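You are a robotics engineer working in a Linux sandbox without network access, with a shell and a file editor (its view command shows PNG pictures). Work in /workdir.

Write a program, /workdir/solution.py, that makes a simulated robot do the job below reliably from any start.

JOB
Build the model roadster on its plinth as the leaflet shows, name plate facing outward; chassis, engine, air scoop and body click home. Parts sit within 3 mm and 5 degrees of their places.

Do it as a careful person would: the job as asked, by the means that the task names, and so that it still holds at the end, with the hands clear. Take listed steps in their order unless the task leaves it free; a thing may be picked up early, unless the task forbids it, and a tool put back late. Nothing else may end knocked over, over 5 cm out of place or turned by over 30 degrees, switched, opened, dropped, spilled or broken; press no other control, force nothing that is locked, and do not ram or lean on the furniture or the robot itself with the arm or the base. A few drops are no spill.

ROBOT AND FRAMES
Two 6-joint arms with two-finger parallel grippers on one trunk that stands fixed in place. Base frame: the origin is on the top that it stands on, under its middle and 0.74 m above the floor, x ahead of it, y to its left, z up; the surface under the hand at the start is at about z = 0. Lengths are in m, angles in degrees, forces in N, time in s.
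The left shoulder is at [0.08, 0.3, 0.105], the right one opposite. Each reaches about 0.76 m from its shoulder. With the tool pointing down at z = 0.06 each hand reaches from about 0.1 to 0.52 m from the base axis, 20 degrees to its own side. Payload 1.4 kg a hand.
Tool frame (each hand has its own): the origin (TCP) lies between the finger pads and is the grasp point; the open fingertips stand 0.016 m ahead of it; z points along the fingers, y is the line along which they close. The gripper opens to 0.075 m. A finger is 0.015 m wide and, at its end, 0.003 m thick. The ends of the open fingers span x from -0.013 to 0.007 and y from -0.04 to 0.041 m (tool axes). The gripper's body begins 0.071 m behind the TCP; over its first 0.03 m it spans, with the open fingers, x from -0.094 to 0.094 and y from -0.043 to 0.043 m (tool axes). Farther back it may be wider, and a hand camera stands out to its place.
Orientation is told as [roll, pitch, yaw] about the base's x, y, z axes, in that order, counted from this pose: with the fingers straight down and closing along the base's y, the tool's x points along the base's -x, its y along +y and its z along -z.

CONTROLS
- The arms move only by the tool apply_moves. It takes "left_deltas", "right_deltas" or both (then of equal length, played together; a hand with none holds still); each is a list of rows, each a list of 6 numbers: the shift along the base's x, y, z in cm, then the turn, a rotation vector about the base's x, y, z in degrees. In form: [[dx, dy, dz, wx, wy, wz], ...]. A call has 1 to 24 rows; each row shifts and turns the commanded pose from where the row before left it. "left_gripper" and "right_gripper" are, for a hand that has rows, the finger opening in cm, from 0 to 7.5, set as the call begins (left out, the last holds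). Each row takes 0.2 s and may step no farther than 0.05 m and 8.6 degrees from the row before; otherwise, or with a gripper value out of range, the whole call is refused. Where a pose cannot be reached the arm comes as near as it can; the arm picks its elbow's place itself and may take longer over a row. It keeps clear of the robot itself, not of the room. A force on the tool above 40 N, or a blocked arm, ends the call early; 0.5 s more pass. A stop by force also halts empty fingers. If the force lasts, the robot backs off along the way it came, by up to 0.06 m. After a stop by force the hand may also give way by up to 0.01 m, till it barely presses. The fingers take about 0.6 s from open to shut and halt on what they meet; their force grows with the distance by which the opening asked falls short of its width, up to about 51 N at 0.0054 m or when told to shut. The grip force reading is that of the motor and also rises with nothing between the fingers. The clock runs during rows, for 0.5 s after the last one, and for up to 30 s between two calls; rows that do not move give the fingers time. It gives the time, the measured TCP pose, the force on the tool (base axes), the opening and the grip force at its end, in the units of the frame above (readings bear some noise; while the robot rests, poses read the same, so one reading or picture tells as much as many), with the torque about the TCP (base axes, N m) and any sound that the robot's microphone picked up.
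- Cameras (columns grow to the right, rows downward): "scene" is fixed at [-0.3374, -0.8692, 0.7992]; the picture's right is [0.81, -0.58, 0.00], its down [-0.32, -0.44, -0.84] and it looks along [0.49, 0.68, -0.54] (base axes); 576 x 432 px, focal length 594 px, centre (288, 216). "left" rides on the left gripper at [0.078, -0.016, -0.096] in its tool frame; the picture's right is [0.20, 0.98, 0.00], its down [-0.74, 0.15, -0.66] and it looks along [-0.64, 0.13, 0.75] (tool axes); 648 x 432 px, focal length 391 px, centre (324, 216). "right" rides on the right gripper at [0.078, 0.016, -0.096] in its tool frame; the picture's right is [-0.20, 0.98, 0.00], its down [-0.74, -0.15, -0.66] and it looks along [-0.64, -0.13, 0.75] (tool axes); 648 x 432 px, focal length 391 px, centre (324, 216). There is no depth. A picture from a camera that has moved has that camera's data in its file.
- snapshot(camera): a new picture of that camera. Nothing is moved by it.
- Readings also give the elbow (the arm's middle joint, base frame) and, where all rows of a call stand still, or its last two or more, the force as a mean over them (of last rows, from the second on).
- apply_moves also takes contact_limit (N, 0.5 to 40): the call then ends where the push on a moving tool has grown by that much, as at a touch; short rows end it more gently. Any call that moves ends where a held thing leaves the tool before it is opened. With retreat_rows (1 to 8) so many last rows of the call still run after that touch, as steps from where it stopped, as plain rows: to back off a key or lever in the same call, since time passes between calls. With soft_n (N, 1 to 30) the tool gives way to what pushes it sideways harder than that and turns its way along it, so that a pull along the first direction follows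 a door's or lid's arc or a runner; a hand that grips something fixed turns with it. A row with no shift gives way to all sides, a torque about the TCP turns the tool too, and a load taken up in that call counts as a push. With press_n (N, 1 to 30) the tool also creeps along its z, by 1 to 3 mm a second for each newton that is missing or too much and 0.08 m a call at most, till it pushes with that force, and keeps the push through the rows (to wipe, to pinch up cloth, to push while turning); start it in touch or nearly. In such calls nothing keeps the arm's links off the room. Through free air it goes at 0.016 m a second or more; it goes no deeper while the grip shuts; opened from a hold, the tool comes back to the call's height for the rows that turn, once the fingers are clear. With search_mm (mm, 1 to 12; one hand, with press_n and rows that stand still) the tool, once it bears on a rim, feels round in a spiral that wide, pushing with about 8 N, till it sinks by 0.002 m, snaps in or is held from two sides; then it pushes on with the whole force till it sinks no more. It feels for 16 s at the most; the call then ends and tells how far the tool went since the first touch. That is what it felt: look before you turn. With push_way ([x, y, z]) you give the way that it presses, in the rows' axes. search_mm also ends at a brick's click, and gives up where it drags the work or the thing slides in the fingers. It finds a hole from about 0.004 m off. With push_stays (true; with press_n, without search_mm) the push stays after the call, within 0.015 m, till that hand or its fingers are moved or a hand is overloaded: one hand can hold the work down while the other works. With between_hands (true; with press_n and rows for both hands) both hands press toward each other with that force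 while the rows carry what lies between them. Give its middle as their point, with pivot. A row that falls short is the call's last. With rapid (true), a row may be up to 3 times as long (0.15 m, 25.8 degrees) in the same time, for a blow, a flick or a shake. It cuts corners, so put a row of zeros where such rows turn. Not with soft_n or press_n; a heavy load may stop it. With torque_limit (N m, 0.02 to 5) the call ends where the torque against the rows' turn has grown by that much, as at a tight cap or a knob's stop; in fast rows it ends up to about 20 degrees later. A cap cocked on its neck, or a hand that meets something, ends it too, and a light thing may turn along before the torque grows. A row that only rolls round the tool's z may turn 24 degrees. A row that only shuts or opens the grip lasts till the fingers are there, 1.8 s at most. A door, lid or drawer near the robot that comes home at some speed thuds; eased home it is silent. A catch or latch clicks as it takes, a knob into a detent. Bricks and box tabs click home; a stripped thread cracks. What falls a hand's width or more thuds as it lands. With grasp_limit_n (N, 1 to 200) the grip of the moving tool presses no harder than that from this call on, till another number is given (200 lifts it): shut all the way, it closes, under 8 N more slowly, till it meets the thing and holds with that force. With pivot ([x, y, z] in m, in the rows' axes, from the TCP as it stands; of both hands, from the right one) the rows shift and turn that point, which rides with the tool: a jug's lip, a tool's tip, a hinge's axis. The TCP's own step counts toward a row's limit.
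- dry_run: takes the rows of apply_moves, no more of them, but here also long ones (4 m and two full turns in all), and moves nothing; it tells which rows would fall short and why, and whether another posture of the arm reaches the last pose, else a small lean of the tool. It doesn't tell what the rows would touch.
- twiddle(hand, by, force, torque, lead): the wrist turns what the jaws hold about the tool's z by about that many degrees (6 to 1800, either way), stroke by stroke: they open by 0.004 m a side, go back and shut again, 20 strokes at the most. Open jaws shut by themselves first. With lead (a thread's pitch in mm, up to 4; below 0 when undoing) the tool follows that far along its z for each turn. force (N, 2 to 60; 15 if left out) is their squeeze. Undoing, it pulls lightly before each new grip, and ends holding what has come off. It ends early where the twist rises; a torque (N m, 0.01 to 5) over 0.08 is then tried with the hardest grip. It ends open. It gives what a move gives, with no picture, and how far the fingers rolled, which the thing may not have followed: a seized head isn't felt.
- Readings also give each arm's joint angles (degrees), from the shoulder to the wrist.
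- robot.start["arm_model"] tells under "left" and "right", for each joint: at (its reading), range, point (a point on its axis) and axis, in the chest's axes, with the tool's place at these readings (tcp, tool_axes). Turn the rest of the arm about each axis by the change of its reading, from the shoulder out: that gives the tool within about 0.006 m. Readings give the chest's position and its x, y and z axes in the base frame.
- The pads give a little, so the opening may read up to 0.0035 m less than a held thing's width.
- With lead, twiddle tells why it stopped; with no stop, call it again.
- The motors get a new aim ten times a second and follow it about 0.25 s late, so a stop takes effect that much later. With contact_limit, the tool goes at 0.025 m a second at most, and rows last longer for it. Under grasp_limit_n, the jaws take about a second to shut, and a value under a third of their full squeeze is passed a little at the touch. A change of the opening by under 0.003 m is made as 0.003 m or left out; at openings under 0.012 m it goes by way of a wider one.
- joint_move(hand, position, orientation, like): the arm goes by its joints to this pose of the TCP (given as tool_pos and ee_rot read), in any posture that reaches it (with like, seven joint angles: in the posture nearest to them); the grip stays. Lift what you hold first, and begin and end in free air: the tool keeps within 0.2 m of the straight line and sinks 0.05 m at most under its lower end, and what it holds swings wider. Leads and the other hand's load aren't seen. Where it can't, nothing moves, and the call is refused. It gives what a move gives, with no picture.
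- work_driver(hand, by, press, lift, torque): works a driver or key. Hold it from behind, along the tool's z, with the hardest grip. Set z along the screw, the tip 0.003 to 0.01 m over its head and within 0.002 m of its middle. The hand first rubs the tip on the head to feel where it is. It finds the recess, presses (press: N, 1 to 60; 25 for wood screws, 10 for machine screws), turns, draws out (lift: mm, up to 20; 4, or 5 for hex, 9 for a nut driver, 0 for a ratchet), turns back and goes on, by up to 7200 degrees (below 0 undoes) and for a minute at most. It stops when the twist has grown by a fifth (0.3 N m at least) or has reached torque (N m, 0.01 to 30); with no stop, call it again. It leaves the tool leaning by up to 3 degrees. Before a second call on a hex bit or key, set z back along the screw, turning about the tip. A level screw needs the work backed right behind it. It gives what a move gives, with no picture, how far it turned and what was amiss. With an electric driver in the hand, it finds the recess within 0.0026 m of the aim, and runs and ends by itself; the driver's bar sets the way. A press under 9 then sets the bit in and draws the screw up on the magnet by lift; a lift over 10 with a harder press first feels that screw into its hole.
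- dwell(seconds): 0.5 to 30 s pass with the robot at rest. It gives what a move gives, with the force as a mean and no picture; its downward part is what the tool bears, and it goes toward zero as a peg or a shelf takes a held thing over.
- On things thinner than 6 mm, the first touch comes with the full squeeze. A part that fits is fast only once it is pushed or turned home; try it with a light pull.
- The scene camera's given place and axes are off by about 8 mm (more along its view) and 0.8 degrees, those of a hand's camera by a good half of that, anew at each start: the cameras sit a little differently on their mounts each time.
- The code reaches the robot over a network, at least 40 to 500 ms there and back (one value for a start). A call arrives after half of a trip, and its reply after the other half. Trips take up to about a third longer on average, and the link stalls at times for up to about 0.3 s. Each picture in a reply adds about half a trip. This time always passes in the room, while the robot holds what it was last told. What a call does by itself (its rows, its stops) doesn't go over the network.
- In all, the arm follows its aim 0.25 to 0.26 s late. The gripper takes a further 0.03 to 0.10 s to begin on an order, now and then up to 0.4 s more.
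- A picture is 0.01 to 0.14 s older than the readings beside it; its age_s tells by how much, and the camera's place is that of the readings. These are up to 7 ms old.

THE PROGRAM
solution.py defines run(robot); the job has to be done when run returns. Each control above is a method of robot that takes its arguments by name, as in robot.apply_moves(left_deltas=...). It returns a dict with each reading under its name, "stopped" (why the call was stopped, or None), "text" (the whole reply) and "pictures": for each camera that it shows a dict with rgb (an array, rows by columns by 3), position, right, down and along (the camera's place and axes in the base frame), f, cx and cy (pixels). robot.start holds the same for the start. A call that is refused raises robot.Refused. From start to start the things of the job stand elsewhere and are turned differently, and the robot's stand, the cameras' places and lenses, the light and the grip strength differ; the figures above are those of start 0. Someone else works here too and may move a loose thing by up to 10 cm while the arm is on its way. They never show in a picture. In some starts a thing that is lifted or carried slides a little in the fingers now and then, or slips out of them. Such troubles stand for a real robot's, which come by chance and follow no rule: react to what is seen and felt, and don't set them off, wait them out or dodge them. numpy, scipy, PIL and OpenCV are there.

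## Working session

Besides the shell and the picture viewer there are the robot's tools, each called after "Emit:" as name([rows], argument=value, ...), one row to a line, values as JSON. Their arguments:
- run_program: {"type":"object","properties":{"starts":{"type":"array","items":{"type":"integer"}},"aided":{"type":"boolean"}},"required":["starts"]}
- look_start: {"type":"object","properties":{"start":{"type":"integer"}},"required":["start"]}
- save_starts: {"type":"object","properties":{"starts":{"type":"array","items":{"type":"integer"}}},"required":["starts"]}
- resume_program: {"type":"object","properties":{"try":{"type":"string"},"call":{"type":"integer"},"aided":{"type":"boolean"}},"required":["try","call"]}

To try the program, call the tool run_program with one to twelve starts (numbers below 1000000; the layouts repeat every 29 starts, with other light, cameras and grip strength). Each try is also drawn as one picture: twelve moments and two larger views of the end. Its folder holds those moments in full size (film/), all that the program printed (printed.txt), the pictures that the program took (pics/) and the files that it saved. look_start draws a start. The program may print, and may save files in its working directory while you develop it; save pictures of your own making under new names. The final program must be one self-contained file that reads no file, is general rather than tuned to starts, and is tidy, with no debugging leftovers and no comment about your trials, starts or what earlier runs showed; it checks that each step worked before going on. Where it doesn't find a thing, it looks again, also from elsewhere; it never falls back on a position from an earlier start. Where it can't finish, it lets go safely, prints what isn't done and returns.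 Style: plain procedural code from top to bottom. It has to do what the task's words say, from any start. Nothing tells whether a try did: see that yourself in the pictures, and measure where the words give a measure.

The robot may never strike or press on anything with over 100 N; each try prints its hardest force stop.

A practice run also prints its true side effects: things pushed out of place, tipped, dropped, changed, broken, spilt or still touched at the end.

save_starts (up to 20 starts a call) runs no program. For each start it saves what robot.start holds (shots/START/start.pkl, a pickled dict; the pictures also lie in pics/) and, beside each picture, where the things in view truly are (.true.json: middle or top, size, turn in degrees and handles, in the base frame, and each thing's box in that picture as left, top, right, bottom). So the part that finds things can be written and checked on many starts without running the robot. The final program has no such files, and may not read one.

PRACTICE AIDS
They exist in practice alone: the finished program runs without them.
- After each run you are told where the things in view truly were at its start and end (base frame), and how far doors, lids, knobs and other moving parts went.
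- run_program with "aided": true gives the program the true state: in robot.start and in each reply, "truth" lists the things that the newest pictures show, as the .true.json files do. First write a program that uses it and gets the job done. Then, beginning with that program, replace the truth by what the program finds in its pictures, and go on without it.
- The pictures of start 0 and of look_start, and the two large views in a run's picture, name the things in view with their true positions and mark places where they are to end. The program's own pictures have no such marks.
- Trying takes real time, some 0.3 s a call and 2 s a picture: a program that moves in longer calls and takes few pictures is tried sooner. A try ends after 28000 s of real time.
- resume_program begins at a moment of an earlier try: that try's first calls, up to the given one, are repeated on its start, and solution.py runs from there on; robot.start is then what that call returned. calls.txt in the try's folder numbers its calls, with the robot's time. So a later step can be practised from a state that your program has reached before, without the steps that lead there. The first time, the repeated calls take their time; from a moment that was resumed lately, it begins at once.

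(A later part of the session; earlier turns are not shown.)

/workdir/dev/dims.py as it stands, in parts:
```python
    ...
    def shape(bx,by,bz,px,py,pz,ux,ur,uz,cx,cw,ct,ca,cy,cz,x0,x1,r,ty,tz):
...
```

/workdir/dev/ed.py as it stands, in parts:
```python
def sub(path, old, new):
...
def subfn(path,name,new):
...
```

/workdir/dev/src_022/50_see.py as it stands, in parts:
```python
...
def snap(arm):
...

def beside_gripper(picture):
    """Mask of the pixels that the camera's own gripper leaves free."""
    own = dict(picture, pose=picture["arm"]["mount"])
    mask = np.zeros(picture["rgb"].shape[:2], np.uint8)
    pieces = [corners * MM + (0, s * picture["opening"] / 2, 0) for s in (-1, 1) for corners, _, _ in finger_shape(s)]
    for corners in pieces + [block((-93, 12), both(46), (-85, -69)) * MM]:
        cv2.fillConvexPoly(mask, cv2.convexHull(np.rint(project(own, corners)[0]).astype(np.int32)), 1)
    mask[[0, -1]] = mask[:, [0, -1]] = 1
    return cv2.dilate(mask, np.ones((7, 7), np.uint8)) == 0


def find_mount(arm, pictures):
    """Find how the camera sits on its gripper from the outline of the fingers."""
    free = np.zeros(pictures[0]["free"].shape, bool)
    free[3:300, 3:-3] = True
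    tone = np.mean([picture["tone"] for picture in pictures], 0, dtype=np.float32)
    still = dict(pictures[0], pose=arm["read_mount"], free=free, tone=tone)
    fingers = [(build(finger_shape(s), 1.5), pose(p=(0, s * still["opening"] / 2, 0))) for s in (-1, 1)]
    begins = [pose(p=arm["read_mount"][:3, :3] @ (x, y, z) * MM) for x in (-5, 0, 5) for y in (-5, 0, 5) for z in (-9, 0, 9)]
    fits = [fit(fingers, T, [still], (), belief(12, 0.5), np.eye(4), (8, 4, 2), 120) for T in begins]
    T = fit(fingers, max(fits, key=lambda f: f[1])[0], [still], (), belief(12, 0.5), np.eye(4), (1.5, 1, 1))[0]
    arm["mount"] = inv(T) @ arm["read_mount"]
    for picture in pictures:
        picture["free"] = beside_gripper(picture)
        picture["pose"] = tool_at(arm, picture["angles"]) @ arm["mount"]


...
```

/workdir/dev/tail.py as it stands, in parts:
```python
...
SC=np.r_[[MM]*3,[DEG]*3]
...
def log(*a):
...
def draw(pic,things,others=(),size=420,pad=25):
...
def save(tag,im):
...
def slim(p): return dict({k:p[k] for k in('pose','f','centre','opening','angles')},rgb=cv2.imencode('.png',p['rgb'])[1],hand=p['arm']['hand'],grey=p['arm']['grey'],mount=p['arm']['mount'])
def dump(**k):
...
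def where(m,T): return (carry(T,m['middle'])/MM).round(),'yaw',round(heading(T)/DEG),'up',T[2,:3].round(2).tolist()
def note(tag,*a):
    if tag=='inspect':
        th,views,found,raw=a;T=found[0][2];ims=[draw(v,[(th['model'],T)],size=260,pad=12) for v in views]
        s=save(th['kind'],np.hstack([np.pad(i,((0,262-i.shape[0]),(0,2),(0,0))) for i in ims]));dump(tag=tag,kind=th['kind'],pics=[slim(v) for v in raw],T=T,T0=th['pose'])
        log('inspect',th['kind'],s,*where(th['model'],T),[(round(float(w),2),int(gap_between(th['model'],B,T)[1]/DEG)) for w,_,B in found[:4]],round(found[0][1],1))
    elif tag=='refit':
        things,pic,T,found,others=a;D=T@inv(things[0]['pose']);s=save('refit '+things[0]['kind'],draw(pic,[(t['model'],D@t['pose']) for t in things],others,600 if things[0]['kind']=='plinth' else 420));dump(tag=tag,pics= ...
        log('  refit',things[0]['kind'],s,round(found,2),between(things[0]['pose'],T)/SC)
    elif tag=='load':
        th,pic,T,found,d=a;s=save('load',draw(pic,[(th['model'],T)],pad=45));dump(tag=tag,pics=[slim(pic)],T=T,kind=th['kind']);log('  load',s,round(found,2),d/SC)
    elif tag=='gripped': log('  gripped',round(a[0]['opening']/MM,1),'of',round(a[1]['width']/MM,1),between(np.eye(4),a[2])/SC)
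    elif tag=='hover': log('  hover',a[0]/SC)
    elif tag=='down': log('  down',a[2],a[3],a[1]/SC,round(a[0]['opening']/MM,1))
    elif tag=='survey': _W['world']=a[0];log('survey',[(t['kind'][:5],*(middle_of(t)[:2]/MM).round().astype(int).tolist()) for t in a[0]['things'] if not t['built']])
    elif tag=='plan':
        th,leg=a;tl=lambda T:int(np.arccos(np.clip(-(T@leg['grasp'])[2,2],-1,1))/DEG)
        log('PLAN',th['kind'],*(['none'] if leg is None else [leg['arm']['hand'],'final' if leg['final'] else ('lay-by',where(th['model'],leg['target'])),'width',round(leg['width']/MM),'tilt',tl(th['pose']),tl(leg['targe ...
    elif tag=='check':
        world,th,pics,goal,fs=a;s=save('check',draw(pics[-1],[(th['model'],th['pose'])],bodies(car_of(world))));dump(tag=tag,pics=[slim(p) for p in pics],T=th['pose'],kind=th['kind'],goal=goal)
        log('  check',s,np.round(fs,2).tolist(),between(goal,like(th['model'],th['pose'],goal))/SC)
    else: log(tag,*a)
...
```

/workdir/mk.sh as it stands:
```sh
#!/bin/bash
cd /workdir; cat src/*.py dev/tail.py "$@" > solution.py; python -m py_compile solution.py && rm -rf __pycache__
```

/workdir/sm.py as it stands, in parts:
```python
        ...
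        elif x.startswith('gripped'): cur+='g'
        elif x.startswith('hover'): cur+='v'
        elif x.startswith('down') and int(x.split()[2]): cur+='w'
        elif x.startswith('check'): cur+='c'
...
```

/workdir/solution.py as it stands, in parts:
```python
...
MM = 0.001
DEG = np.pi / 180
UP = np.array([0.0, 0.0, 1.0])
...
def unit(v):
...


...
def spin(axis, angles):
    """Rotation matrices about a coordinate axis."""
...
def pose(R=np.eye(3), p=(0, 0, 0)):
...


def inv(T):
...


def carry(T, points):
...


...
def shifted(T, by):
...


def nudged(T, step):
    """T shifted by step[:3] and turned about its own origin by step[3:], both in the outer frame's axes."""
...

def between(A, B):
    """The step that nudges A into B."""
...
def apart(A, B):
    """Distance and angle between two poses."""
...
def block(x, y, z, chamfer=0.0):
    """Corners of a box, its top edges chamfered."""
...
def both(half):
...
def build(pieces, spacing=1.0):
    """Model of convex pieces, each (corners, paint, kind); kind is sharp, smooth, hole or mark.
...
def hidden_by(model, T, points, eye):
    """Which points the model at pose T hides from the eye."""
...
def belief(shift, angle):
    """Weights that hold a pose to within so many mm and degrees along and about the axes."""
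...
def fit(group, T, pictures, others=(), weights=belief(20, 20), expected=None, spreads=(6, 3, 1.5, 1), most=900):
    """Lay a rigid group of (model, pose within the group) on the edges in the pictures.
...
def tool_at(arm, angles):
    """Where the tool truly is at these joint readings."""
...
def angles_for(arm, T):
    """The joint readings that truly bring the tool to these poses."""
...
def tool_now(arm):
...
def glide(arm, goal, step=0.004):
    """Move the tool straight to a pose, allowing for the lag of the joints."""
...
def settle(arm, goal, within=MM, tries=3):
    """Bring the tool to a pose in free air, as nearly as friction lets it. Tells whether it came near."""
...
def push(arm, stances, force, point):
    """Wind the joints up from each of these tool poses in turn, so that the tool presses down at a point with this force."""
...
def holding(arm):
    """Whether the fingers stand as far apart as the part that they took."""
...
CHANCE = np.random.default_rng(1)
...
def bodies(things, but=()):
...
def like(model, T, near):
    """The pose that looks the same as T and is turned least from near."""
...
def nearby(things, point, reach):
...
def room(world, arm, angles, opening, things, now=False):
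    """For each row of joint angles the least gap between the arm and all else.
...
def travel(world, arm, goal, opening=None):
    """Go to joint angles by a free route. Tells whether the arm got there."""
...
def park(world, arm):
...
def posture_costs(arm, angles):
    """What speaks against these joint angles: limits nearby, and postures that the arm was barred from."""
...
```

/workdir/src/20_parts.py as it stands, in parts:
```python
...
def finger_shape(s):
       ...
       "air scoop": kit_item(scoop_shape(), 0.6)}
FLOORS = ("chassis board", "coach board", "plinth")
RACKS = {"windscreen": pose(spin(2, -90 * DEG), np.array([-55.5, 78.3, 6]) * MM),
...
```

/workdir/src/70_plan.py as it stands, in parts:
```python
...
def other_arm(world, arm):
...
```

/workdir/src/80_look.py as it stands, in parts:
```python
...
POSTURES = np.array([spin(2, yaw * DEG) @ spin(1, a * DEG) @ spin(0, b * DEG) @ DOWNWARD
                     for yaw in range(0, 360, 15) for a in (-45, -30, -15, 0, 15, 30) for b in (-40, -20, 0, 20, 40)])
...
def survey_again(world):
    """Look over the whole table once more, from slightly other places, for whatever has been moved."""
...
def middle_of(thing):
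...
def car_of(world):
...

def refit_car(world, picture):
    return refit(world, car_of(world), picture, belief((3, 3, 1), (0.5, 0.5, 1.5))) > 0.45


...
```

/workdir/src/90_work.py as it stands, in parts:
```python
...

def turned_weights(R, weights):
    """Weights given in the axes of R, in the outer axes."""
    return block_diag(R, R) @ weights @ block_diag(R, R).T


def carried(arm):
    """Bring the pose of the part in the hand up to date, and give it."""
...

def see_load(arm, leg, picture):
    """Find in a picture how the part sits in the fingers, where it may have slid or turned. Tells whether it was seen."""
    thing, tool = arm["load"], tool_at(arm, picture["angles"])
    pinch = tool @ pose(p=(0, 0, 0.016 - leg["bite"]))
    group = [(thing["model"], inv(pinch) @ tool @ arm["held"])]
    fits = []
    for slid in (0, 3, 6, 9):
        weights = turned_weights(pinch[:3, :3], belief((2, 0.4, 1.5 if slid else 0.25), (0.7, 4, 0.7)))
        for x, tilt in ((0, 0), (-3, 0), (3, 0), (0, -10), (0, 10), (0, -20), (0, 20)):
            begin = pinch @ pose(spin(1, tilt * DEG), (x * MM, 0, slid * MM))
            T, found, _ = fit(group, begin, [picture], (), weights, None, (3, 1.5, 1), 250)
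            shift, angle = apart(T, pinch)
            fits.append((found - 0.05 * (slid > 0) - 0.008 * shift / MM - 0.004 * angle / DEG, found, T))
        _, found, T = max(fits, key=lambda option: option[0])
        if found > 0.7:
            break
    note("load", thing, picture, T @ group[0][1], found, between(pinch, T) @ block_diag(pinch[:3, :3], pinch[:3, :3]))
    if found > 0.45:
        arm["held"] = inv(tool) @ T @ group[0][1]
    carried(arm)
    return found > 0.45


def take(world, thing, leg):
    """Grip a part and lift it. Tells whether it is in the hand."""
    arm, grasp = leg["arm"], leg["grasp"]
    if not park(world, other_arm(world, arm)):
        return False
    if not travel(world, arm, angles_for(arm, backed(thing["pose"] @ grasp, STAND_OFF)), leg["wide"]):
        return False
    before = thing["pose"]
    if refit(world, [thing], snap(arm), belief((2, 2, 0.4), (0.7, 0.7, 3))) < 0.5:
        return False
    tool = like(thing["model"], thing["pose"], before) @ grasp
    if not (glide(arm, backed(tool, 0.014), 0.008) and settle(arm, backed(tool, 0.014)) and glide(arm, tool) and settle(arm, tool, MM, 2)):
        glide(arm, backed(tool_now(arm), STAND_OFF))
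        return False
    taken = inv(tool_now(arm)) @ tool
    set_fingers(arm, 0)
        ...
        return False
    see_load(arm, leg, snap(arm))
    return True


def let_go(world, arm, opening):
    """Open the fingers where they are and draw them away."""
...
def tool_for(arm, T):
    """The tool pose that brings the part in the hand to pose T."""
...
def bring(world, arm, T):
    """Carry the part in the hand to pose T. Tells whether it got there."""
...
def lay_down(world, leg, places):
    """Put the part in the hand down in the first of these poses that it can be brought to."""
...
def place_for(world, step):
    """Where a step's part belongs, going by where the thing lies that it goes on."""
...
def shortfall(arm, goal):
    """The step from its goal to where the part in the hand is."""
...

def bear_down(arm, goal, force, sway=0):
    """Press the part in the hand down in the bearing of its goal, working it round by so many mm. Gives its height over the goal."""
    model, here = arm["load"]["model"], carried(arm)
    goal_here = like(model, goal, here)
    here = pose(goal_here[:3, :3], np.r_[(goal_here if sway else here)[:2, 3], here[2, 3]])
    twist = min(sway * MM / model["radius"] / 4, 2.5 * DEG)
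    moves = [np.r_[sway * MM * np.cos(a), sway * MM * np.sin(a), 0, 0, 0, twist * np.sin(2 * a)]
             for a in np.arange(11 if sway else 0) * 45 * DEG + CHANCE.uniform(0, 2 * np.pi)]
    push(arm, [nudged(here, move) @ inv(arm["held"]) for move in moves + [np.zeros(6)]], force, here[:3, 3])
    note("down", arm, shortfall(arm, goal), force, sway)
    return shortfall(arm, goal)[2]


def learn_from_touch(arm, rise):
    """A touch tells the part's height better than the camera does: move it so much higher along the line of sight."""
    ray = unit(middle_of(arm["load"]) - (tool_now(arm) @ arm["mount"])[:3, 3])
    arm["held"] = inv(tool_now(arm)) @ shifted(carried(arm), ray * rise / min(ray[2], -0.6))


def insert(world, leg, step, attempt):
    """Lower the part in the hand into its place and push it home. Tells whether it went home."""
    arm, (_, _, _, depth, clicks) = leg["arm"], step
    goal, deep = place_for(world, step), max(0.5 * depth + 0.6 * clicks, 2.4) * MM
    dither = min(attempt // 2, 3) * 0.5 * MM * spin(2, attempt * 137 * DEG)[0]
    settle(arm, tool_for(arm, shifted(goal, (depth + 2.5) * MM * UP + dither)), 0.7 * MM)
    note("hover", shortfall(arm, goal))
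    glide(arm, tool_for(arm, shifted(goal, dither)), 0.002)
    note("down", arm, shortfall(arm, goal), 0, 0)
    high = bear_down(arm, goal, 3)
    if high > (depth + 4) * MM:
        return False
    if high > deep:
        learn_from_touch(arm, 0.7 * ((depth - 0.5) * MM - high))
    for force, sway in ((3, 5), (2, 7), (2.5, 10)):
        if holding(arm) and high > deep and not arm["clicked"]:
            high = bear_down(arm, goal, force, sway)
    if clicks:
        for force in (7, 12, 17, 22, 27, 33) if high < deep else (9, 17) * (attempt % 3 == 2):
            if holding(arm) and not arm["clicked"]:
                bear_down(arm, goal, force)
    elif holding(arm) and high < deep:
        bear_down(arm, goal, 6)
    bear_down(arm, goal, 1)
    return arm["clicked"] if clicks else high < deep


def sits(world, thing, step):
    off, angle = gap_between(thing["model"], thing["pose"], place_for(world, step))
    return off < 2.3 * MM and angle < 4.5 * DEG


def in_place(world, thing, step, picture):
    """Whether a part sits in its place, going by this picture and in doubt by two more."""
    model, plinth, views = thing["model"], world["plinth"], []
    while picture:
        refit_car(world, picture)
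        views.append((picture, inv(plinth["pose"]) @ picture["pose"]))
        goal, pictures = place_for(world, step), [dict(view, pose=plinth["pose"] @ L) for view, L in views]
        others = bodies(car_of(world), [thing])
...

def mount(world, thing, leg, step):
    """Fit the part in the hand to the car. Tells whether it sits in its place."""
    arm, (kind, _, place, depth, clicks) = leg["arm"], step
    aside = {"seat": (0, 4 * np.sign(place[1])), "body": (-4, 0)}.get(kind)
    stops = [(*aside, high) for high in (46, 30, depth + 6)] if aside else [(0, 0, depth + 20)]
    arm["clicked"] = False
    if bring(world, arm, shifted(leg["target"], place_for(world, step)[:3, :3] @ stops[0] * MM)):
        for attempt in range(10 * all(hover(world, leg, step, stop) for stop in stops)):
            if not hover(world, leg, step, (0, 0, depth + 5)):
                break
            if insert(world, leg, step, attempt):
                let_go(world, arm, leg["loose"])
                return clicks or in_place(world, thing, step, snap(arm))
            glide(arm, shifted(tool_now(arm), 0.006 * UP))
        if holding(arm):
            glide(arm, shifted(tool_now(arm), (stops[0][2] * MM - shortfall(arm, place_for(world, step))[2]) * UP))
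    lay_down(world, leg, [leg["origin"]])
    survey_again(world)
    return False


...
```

View /tmp/a.png

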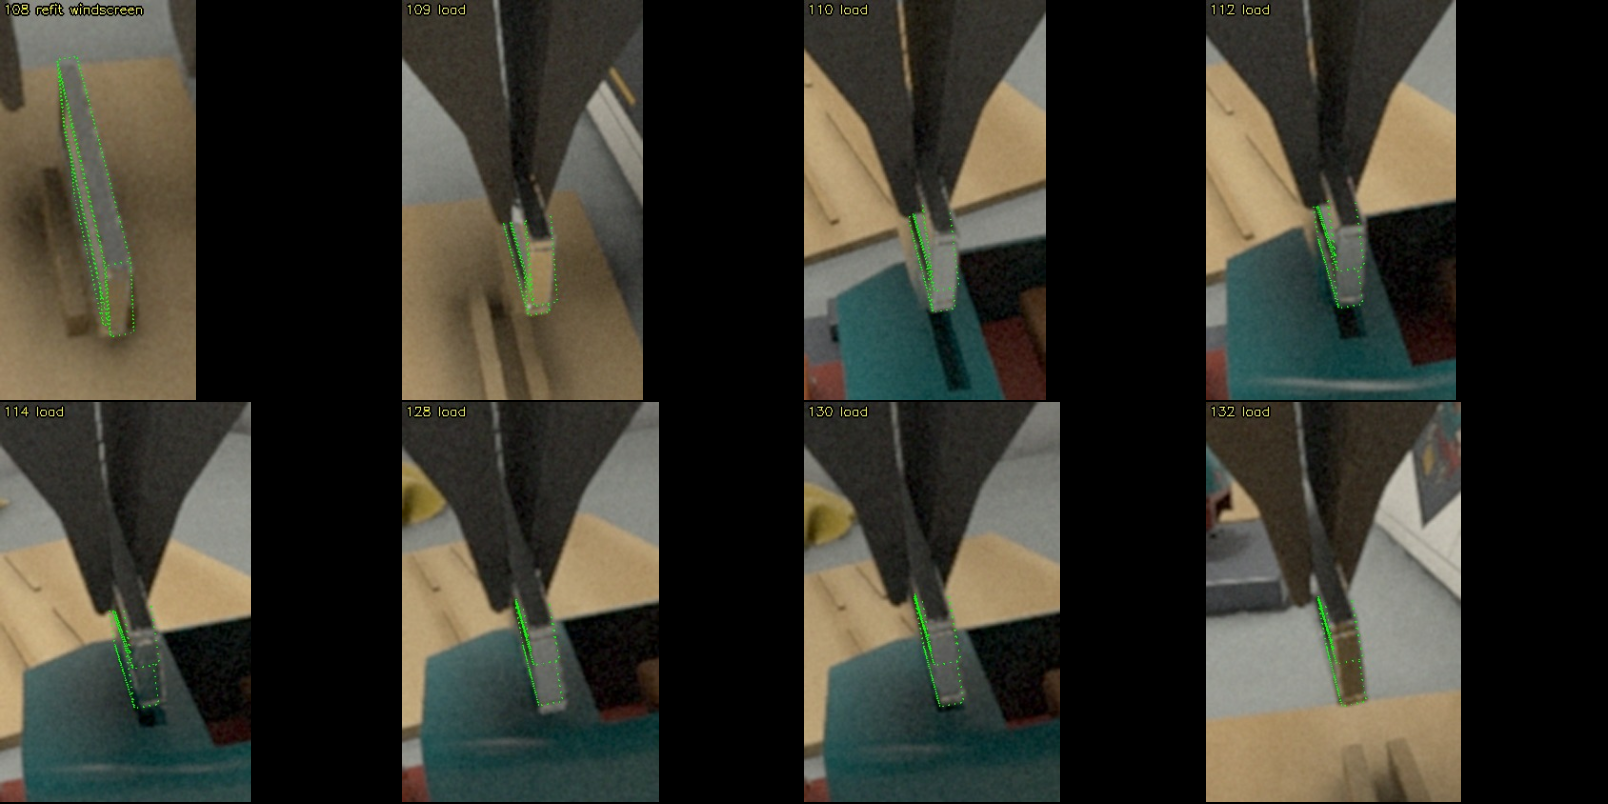

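```bash
cd /workdir/dev; cat > /tmp/e1.py <<'E'
from ed import *
sub('src/20_parts.py','''FLOORS = ("chassis board"''','''FINGERS = {s: build(finger_shape(s), 1.5) for s in (-1, 1)}
PALM = build([(block((-94, 12), both(43), (-170, -71)), "black", "sharp")], 10)
FLOORS = ("chassis board"''')
sub('src/50_see.py','''    fingers = [(build(finger_shape(s), 1.5), pose(p=(0, s * still["opening"] / 2, 0))) for s in (-1, 1)]
''','''    fingers = fingers_at(np.eye(4), still["opening"])
''')
sub('src/50_see.py','''def beside_gripper(picture):''','''def fingers_at(tool, opening):
    return [(model, tool @ pose(p=(0, s * opening / 2, 0))) for s, model in FINGERS.items()]


def hand_of(arm):
    """Fingers and body of a gripper, as things that hide others."""
    return fingers_at(tool_now(arm), arm["opening"]) + [(PALM, tool_now(arm))]


def beside_gripper(picture):''')
sub('src/50_see.py','''    pieces = [corners * MM + (0, s * picture["opening"] / 2, 0) for s in (-1, 1) for corners, _, _ in finger_shape(s)]
''','''    pieces = [carry(T, corners) for model, T in fingers_at(np.eye(4), picture["opening"]) for corners in model["solids"]]
''')
subfn('src/80_look.py','look_at','''
def look_at(world, thing, earlier=()):
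    """A picture of a thing from near by, from another side than the earlier ones; None if there is no such place.

    A thing in one hand is looked at by the other, from low down and across the fingers.
    """
    point, distance = middle_of(thing), 0.165 + 0.9 * thing["model"]["radius"]
    holder = next((arm for arm in world["arms"] if arm["load"] is thing), None)
    others = nearby(bodies(world["things"], [thing]) + (hand_of(holder) if holder else []), point, 0.1)
    probes = carry(thing["pose"], thing["model"]["spot"][:12]) + 0.004 * UP
    options = []
    for arm in [other_arm(world, holder)] if holder else world["arms"]:
        ray = arm["mount"][:3, :3] @ unit([0, -0.22, 1])
        to_eye = -POSTURES @ ray
        bearing = ((np.arcsin(to_eye[:, 2]) - (28 if holder else 48) * DEG) / (20 * DEG)) ** 2
        for picture in earlier:
            bearing += 4 * np.exp((to_eye @ unit(picture["pose"][:3, 3] - point) - 1) / 0.3)
        if holder:
            across = np.abs(to_eye @ tool_now(holder)[:3, 1])
            bearing += np.where(across > 0.4, 6 * (1 - across), np.inf)
        for reach in (distance, distance + 0.07):
            angles = angles_for(arm, pose(POSTURES, point - POSTURES @ (arm["mount"][:3, 3] + ray * reach)))
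            costs = bearing + posture_costs(arm, angles) / 3 + 20 * (reach - distance) + 0.3 * np.abs(np.nan_to_num(angles) - arm["angles"]).max(1)
            options += [(costs[k], arm, angles[k], point + to_eye[k] * reach) for k in np.flatnonzero(np.isfinite(costs))]
    tries = 0
    for _, arm, angles, eye in sorted(options, key=lambda option: option[0])[:400]:
        hidden = np.any([hidden_by(model, T, probes, eye) for model, T in others] + [np.zeros(12)], 0)
        if hidden.mean() > 0.5 or tool_at(arm, angles)[2, 3] < 0.065:
            continue
        if room(world, arm, angles[None], 0.075, bodies(world["things"]), holder is not None)[0] < 0.015:
            continue
        if (holder or park(world, other_arm(world, arm))) and travel(world, arm, angles, 0.075):
            return snap(arm)
        tries += 1
        if tries == 4:
            break
    return None
''')
s=open('/workdir/src/80_look.py').read()
s=s[:s.index('def refit_car(')]+'''def laid_on(world, things, picture, weights):
    """Lay things that belong together on a picture. Gives the pose of the first, and the share of their edges that was found."""
    T = things[0]["pose"]
    group = [(thing["model"], inv(T) @ thing["pose"]) for thing in things]
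    others = bodies([thing for thing in world["things"] if "board" not in thing["kind"]], things)
    others = nearby(others + hand_of(other_arm(world, picture["arm"])), T[:3, 3], things[0]["model"]["radius"] + 0.05)
    begins = [shifted(T, (x * MM, y * MM, 0)) for x, y in ((0, 0), (3, 0), (-3, 0), (0, 3), (0, -3))]
    fits = [fit(group, begin, [picture], others, weights, T, (4, 2, 1), 150) for begin in begins]
    fitted = max(fits, key=lambda option: option[1] - 0.005 * apart(option[0], T)[0] / MM)[0]
    fitted, found, _ = fit(group, fitted, [picture], others, weights, T, (1.5, 1), 400)
    note("refit", things, picture, fitted, found, others)
    return fitted, found


def refit(world, things, picture, weights, least):
    """Move things that belong together to where a picture shows them. Tells whether the least share of their edges was found."""
    T, found = laid_on(world, things, picture, weights)
    move = T @ inv(things[0]["pose"])
    for thing in things if found > least else ():
        thing["pose"] = move @ thing["pose"]
    return found > least


def refit_car(world, picture):
    return refit(world, car_of(world), picture, belief((3, 3, 1), (0.5, 0.5, 1.5)), 0.45)


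def side_view(world, thing):
    """A picture by the other hand of the part that one holds over the car, its place told by the car; or None."""
    picture = look_at(world, thing)
    T, found = laid_on(world, car_of(world), picture, belief(4, 1.5)) if picture else (None, 0)
    return dict(picture, pose=world["plinth"]["pose"] @ inv(T) @ picture["pose"]) if found > 0.45 else None
'''
open('/workdir/src/80_look.py','w').write(s)

subfn('src/90_work.py','see_load','''
def see_load(arm, leg, pictures, others=()):
    """Find in pictures how the part sits in the fingers, where it may have slid or turned. Tells whether it was seen.

    A sheet that is held by its faces shows only its edge to the hand's own camera, which tells nothing.
    """
    thing, tool, alone = arm["load"], tool_now(arm), len(pictures) == 1
    if alone and leg["width"] < SHEET:
        return True
    pinch = tool @ pose(p=(0, 0, 0.016 - leg["bite"]))
    group = [(thing["model"], inv(pinch) @ tool @ arm["held"])]
    fits = []
    for slid in (0, 3, 6, 9):
        weights = turned_weights(pinch[:3, :3], belief((2, 0.4, 0.25 if alone and not slid else 1.5), (0.7, 4, 0.7)))
        for x, tilt in ((0, 0), (-3, 0), (3, 0), (0, -10), (0, 10), (0, -20), (0, 20)):
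            begin = pinch @ pose(spin(1, tilt * DEG), (x * MM, 0, slid * MM))
            T, found, _ = fit(group, begin, pictures, others, weights, None, (3, 1.5, 1), 250)
            shift, angle = apart(T, pinch)
            fits.append((found - 0.05 * (slid > 0) - 0.008 * shift / MM - 0.004 * angle / DEG, found, T))
        _, found, T = max(fits, key=lambda option: option[0])
        if found > 0.7:
            break
    note("load", thing, pictures, T @ group[0][1], found, between(pinch, T) @ block_diag(pinch[:3, :3], pinch[:3, :3]), others, tool, arm["held"], leg["bite"])
    if found > 0.4:
        arm["held"] = inv(tool) @ T @ group[0][1]
    carried(arm)
    return found > 0.4
''')
sub('src/90_work.py','''def turned_weights(''','''SHEET = 0.005


def turned_weights(''')
sub('src/90_work.py','''    if refit(world, [thing], snap(arm), belief((2, 2, 0.4), (0.7, 0.7, 3))) < 0.5:''','''    if not refit(world, [thing], snap(arm), belief((2, 2, 0.4), (0.7, 0.7, 3)), 0.35 if thing["kind"] == "air scoop" else 0.45):''')
sub('src/90_work.py','''    see_load(arm, leg, snap(arm))
    return True''','''    see_load(arm, leg, [snap(arm)])
    return True''')
sub('src/90_work.py','''            see_load(arm, leg, snap(arm))
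''','''            see_load(arm, leg, [snap(arm)])
''')
subfn('src/90_work.py','hover','''
def hover(world, leg, step, offset, in_doubt=False):
    """Hold the part so many mm off its place and take both in again, in doubt from two sides. Tells whether both were seen."""
    arm = leg["arm"]
    if not (settle(arm, tool_for(arm, place_for(world, step) @ pose(p=np.multiply(offset, MM))), 1.5 * MM, 2) and holding(arm)):
        return False
    picture = snap(arm)
    seen = see_load(arm, leg, [picture])
    carried(arm)
    if not refit_car(world, picture):
        return False
    side = (in_doubt or not seen or leg["width"] < SHEET) and side_view(world, arm["load"])
    return bool(side) and see_load(arm, leg, [picture, side], bodies(car_of(world)) + hand_of(arm)) or seen
''')
subfn('src/90_work.py','bear_down','''
def bear_down(arm, goal, force, sway=0):
    """Press the part in the hand down in the bearing of its goal, working it round by so many mm.

    Gives its height over the goal, which counts as endless where it has slid off to one side.
    """
    model, here = arm["load"]["model"], carried(arm)
    goal_here = like(model, goal, here)
    here = pose(goal_here[:3, :3], np.r_[(goal_here if sway else here)[:2, 3], here[2, 3]])
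    twist = min(sway * MM / model["radius"] / 4, 2.5 * DEG)
    moves = [np.r_[sway * MM * np.cos(a), sway * MM * np.sin(a), 0, 0, 0, twist * np.sin(2 * a)]
             for a in np.arange(11 if sway else 0) * 45 * DEG + CHANCE.uniform(0, 2 * np.pi)]
    push(arm, [nudged(here, move) @ inv(arm["held"]) for move in moves + [np.zeros(6)]], force, here[:3, 3])
    miss = shortfall(arm, goal)
    note("down", arm, miss, force, sway)
    return miss[2] if np.hypot(*miss[:2]) < 5 * MM else np.inf
''')
subfn('src/90_work.py','insert','''
def insert(world, leg, step, attempt):
    """Lower the part in the hand into its place and push it home. Tells whether it went home."""
    arm, (_, _, _, depth, clicks) = leg["arm"], step
    goal, deep, above = place_for(world, step), max(0.5 * depth + 0.6 * clicks, 2.4) * MM, (depth + 4) * MM
    dither = min(attempt // 2, 3) * 0.5 * MM * spin(2, attempt * 137 * DEG)[0]
    settle(arm, tool_for(arm, shifted(goal, (depth + 2.5) * MM * UP + dither)), 0.7 * MM)
    note("hover", shortfall(arm, goal))
    glide(arm, tool_for(arm, shifted(goal, dither)), 0.002)
    note("down", arm, shortfall(arm, goal), 0, 0)
    high = bear_down(arm, goal, 3)
    if deep < high < above:
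        learn_from_touch(arm, 0.7 * ((depth - 0.5) * MM - high))
    for force, sway in ((3, 5), (2, 7), (2.5, 10)):
        if holding(arm) and deep < high < above and not arm["clicked"]:
            high = bear_down(arm, goal, force, sway)
    if high < deep:
        forces = (7, 12, 17, 22, 27, 33) if clicks else (6,)
    else:
        forces = (9, 17) if clicks and attempt % 3 == 2 else ()
    for force in forces:
        if holding(arm) and high < above and not arm["clicked"]:
            high = bear_down(arm, goal, force)
    bear_down(arm, goal, 1)
    return arm["clicked"] if clicks else high < deep


def work_in(world, leg, step):
    """Insert the part in the hand, looking again after each miss. Tells whether it went home."""
    arm = leg["arm"]
    arm["clicked"] = False
    for attempt in range(8):
        if not hover(world, leg, step, (0, 0, step[3] + 5), attempt > 0):
            return False
        if insert(world, leg, step, attempt):
            return True
        glide(arm, shifted(tool_now(arm), 0.006 * UP))
    return False
''')
subfn('src/90_work.py','mount','''
def mount(world, thing, leg, step):
    """Fit the part in the hand to the car. Tells whether it sits in its place."""
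    arm, (kind, _, place, depth, clicks) = leg["arm"], step
    aside = {"seat": (0, 4 * np.sign(place[1])), "body": (-4, 0)}.get(kind)
    stops = [(*aside, high) for high in (46, 30, depth + 6)] if aside else [(0, 0, depth + 20)]
    if bring(world, arm, shifted(leg["target"], place_for(world, step)[:3, :3] @ stops[0] * MM)):
        home = all(hover(world, leg, step, stop) for stop in stops) and work_in(world, leg, step)
        park(world, other_arm(world, arm))
        if home:
            let_go(world, arm, leg["loose"])
            return clicks or in_place(world, thing, step, snap(arm))
        if holding(arm):
            glide(arm, shifted(tool_now(arm), (stops[0][2] * MM - shortfall(arm, place_for(world, step))[2]) * UP))
    lay_down(world, leg, [leg["origin"]])
    survey_again(world)
    return False
''')
sub('dev/tail.py','''        th,pic,T,found,d=a;s=save('load',draw(pic,[(th['model'],T)],pad=45));dump(tag=tag,pics=[slim(pic)],T=T,kind=th['kind']);log('  load',s,round(found,2),d/SC)''',
'''        th,pics,T,found,d,others,tool,held,bite=a;ims=[draw(p,[(th['model'],T)],others,pad=45) for p in pics];s=save('load',np.hstack([np.pad(i,((0,422-i.shape[0]),(0,2),(0,0))) for i in ims]));dump(tag=tag,pics=[slim(p) for p in pics],T=T,kind=th['kind'],tool=tool,held=held,bite=bite);log('  load'+'2'*(len(pics)>1),s,round(found,2),d/SC)''')
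sub('sm.py',"""        elif x.startswith('hover'): cur+='v'""","""        elif x.startswith('hover'): cur+='v'
        elif x.startswith('load2'): cur+='+'""")
E
PYTHONPATH=. python /tmp/e1.py; cd ..; ./mk.sh; python -c "import ast;ast.parse(open('solution.py').read())"; grep -n "" runs/022_start9/calls.txt | sed -n 478,492p
```

```text
478:478 920.1 s snapshot
479:479 925.7 s apply_moves
480:480 931.5 s apply_moves
481:481 932.5 s apply_moves
482:482 932.9 s snapshot
483:483 937.0 s apply_moves
484:484 937.3 s snapshot
485:485 943.5 s apply_moves
486:486 946.6 s apply_moves
487:487 950.5 s apply_moves
488:488 950.8 s snapshot
489:489 953.5 s apply_moves
490:490 953.8 s snapshot
491:491 959.1 s apply_moves
492:492 959.5 s snapshot
```

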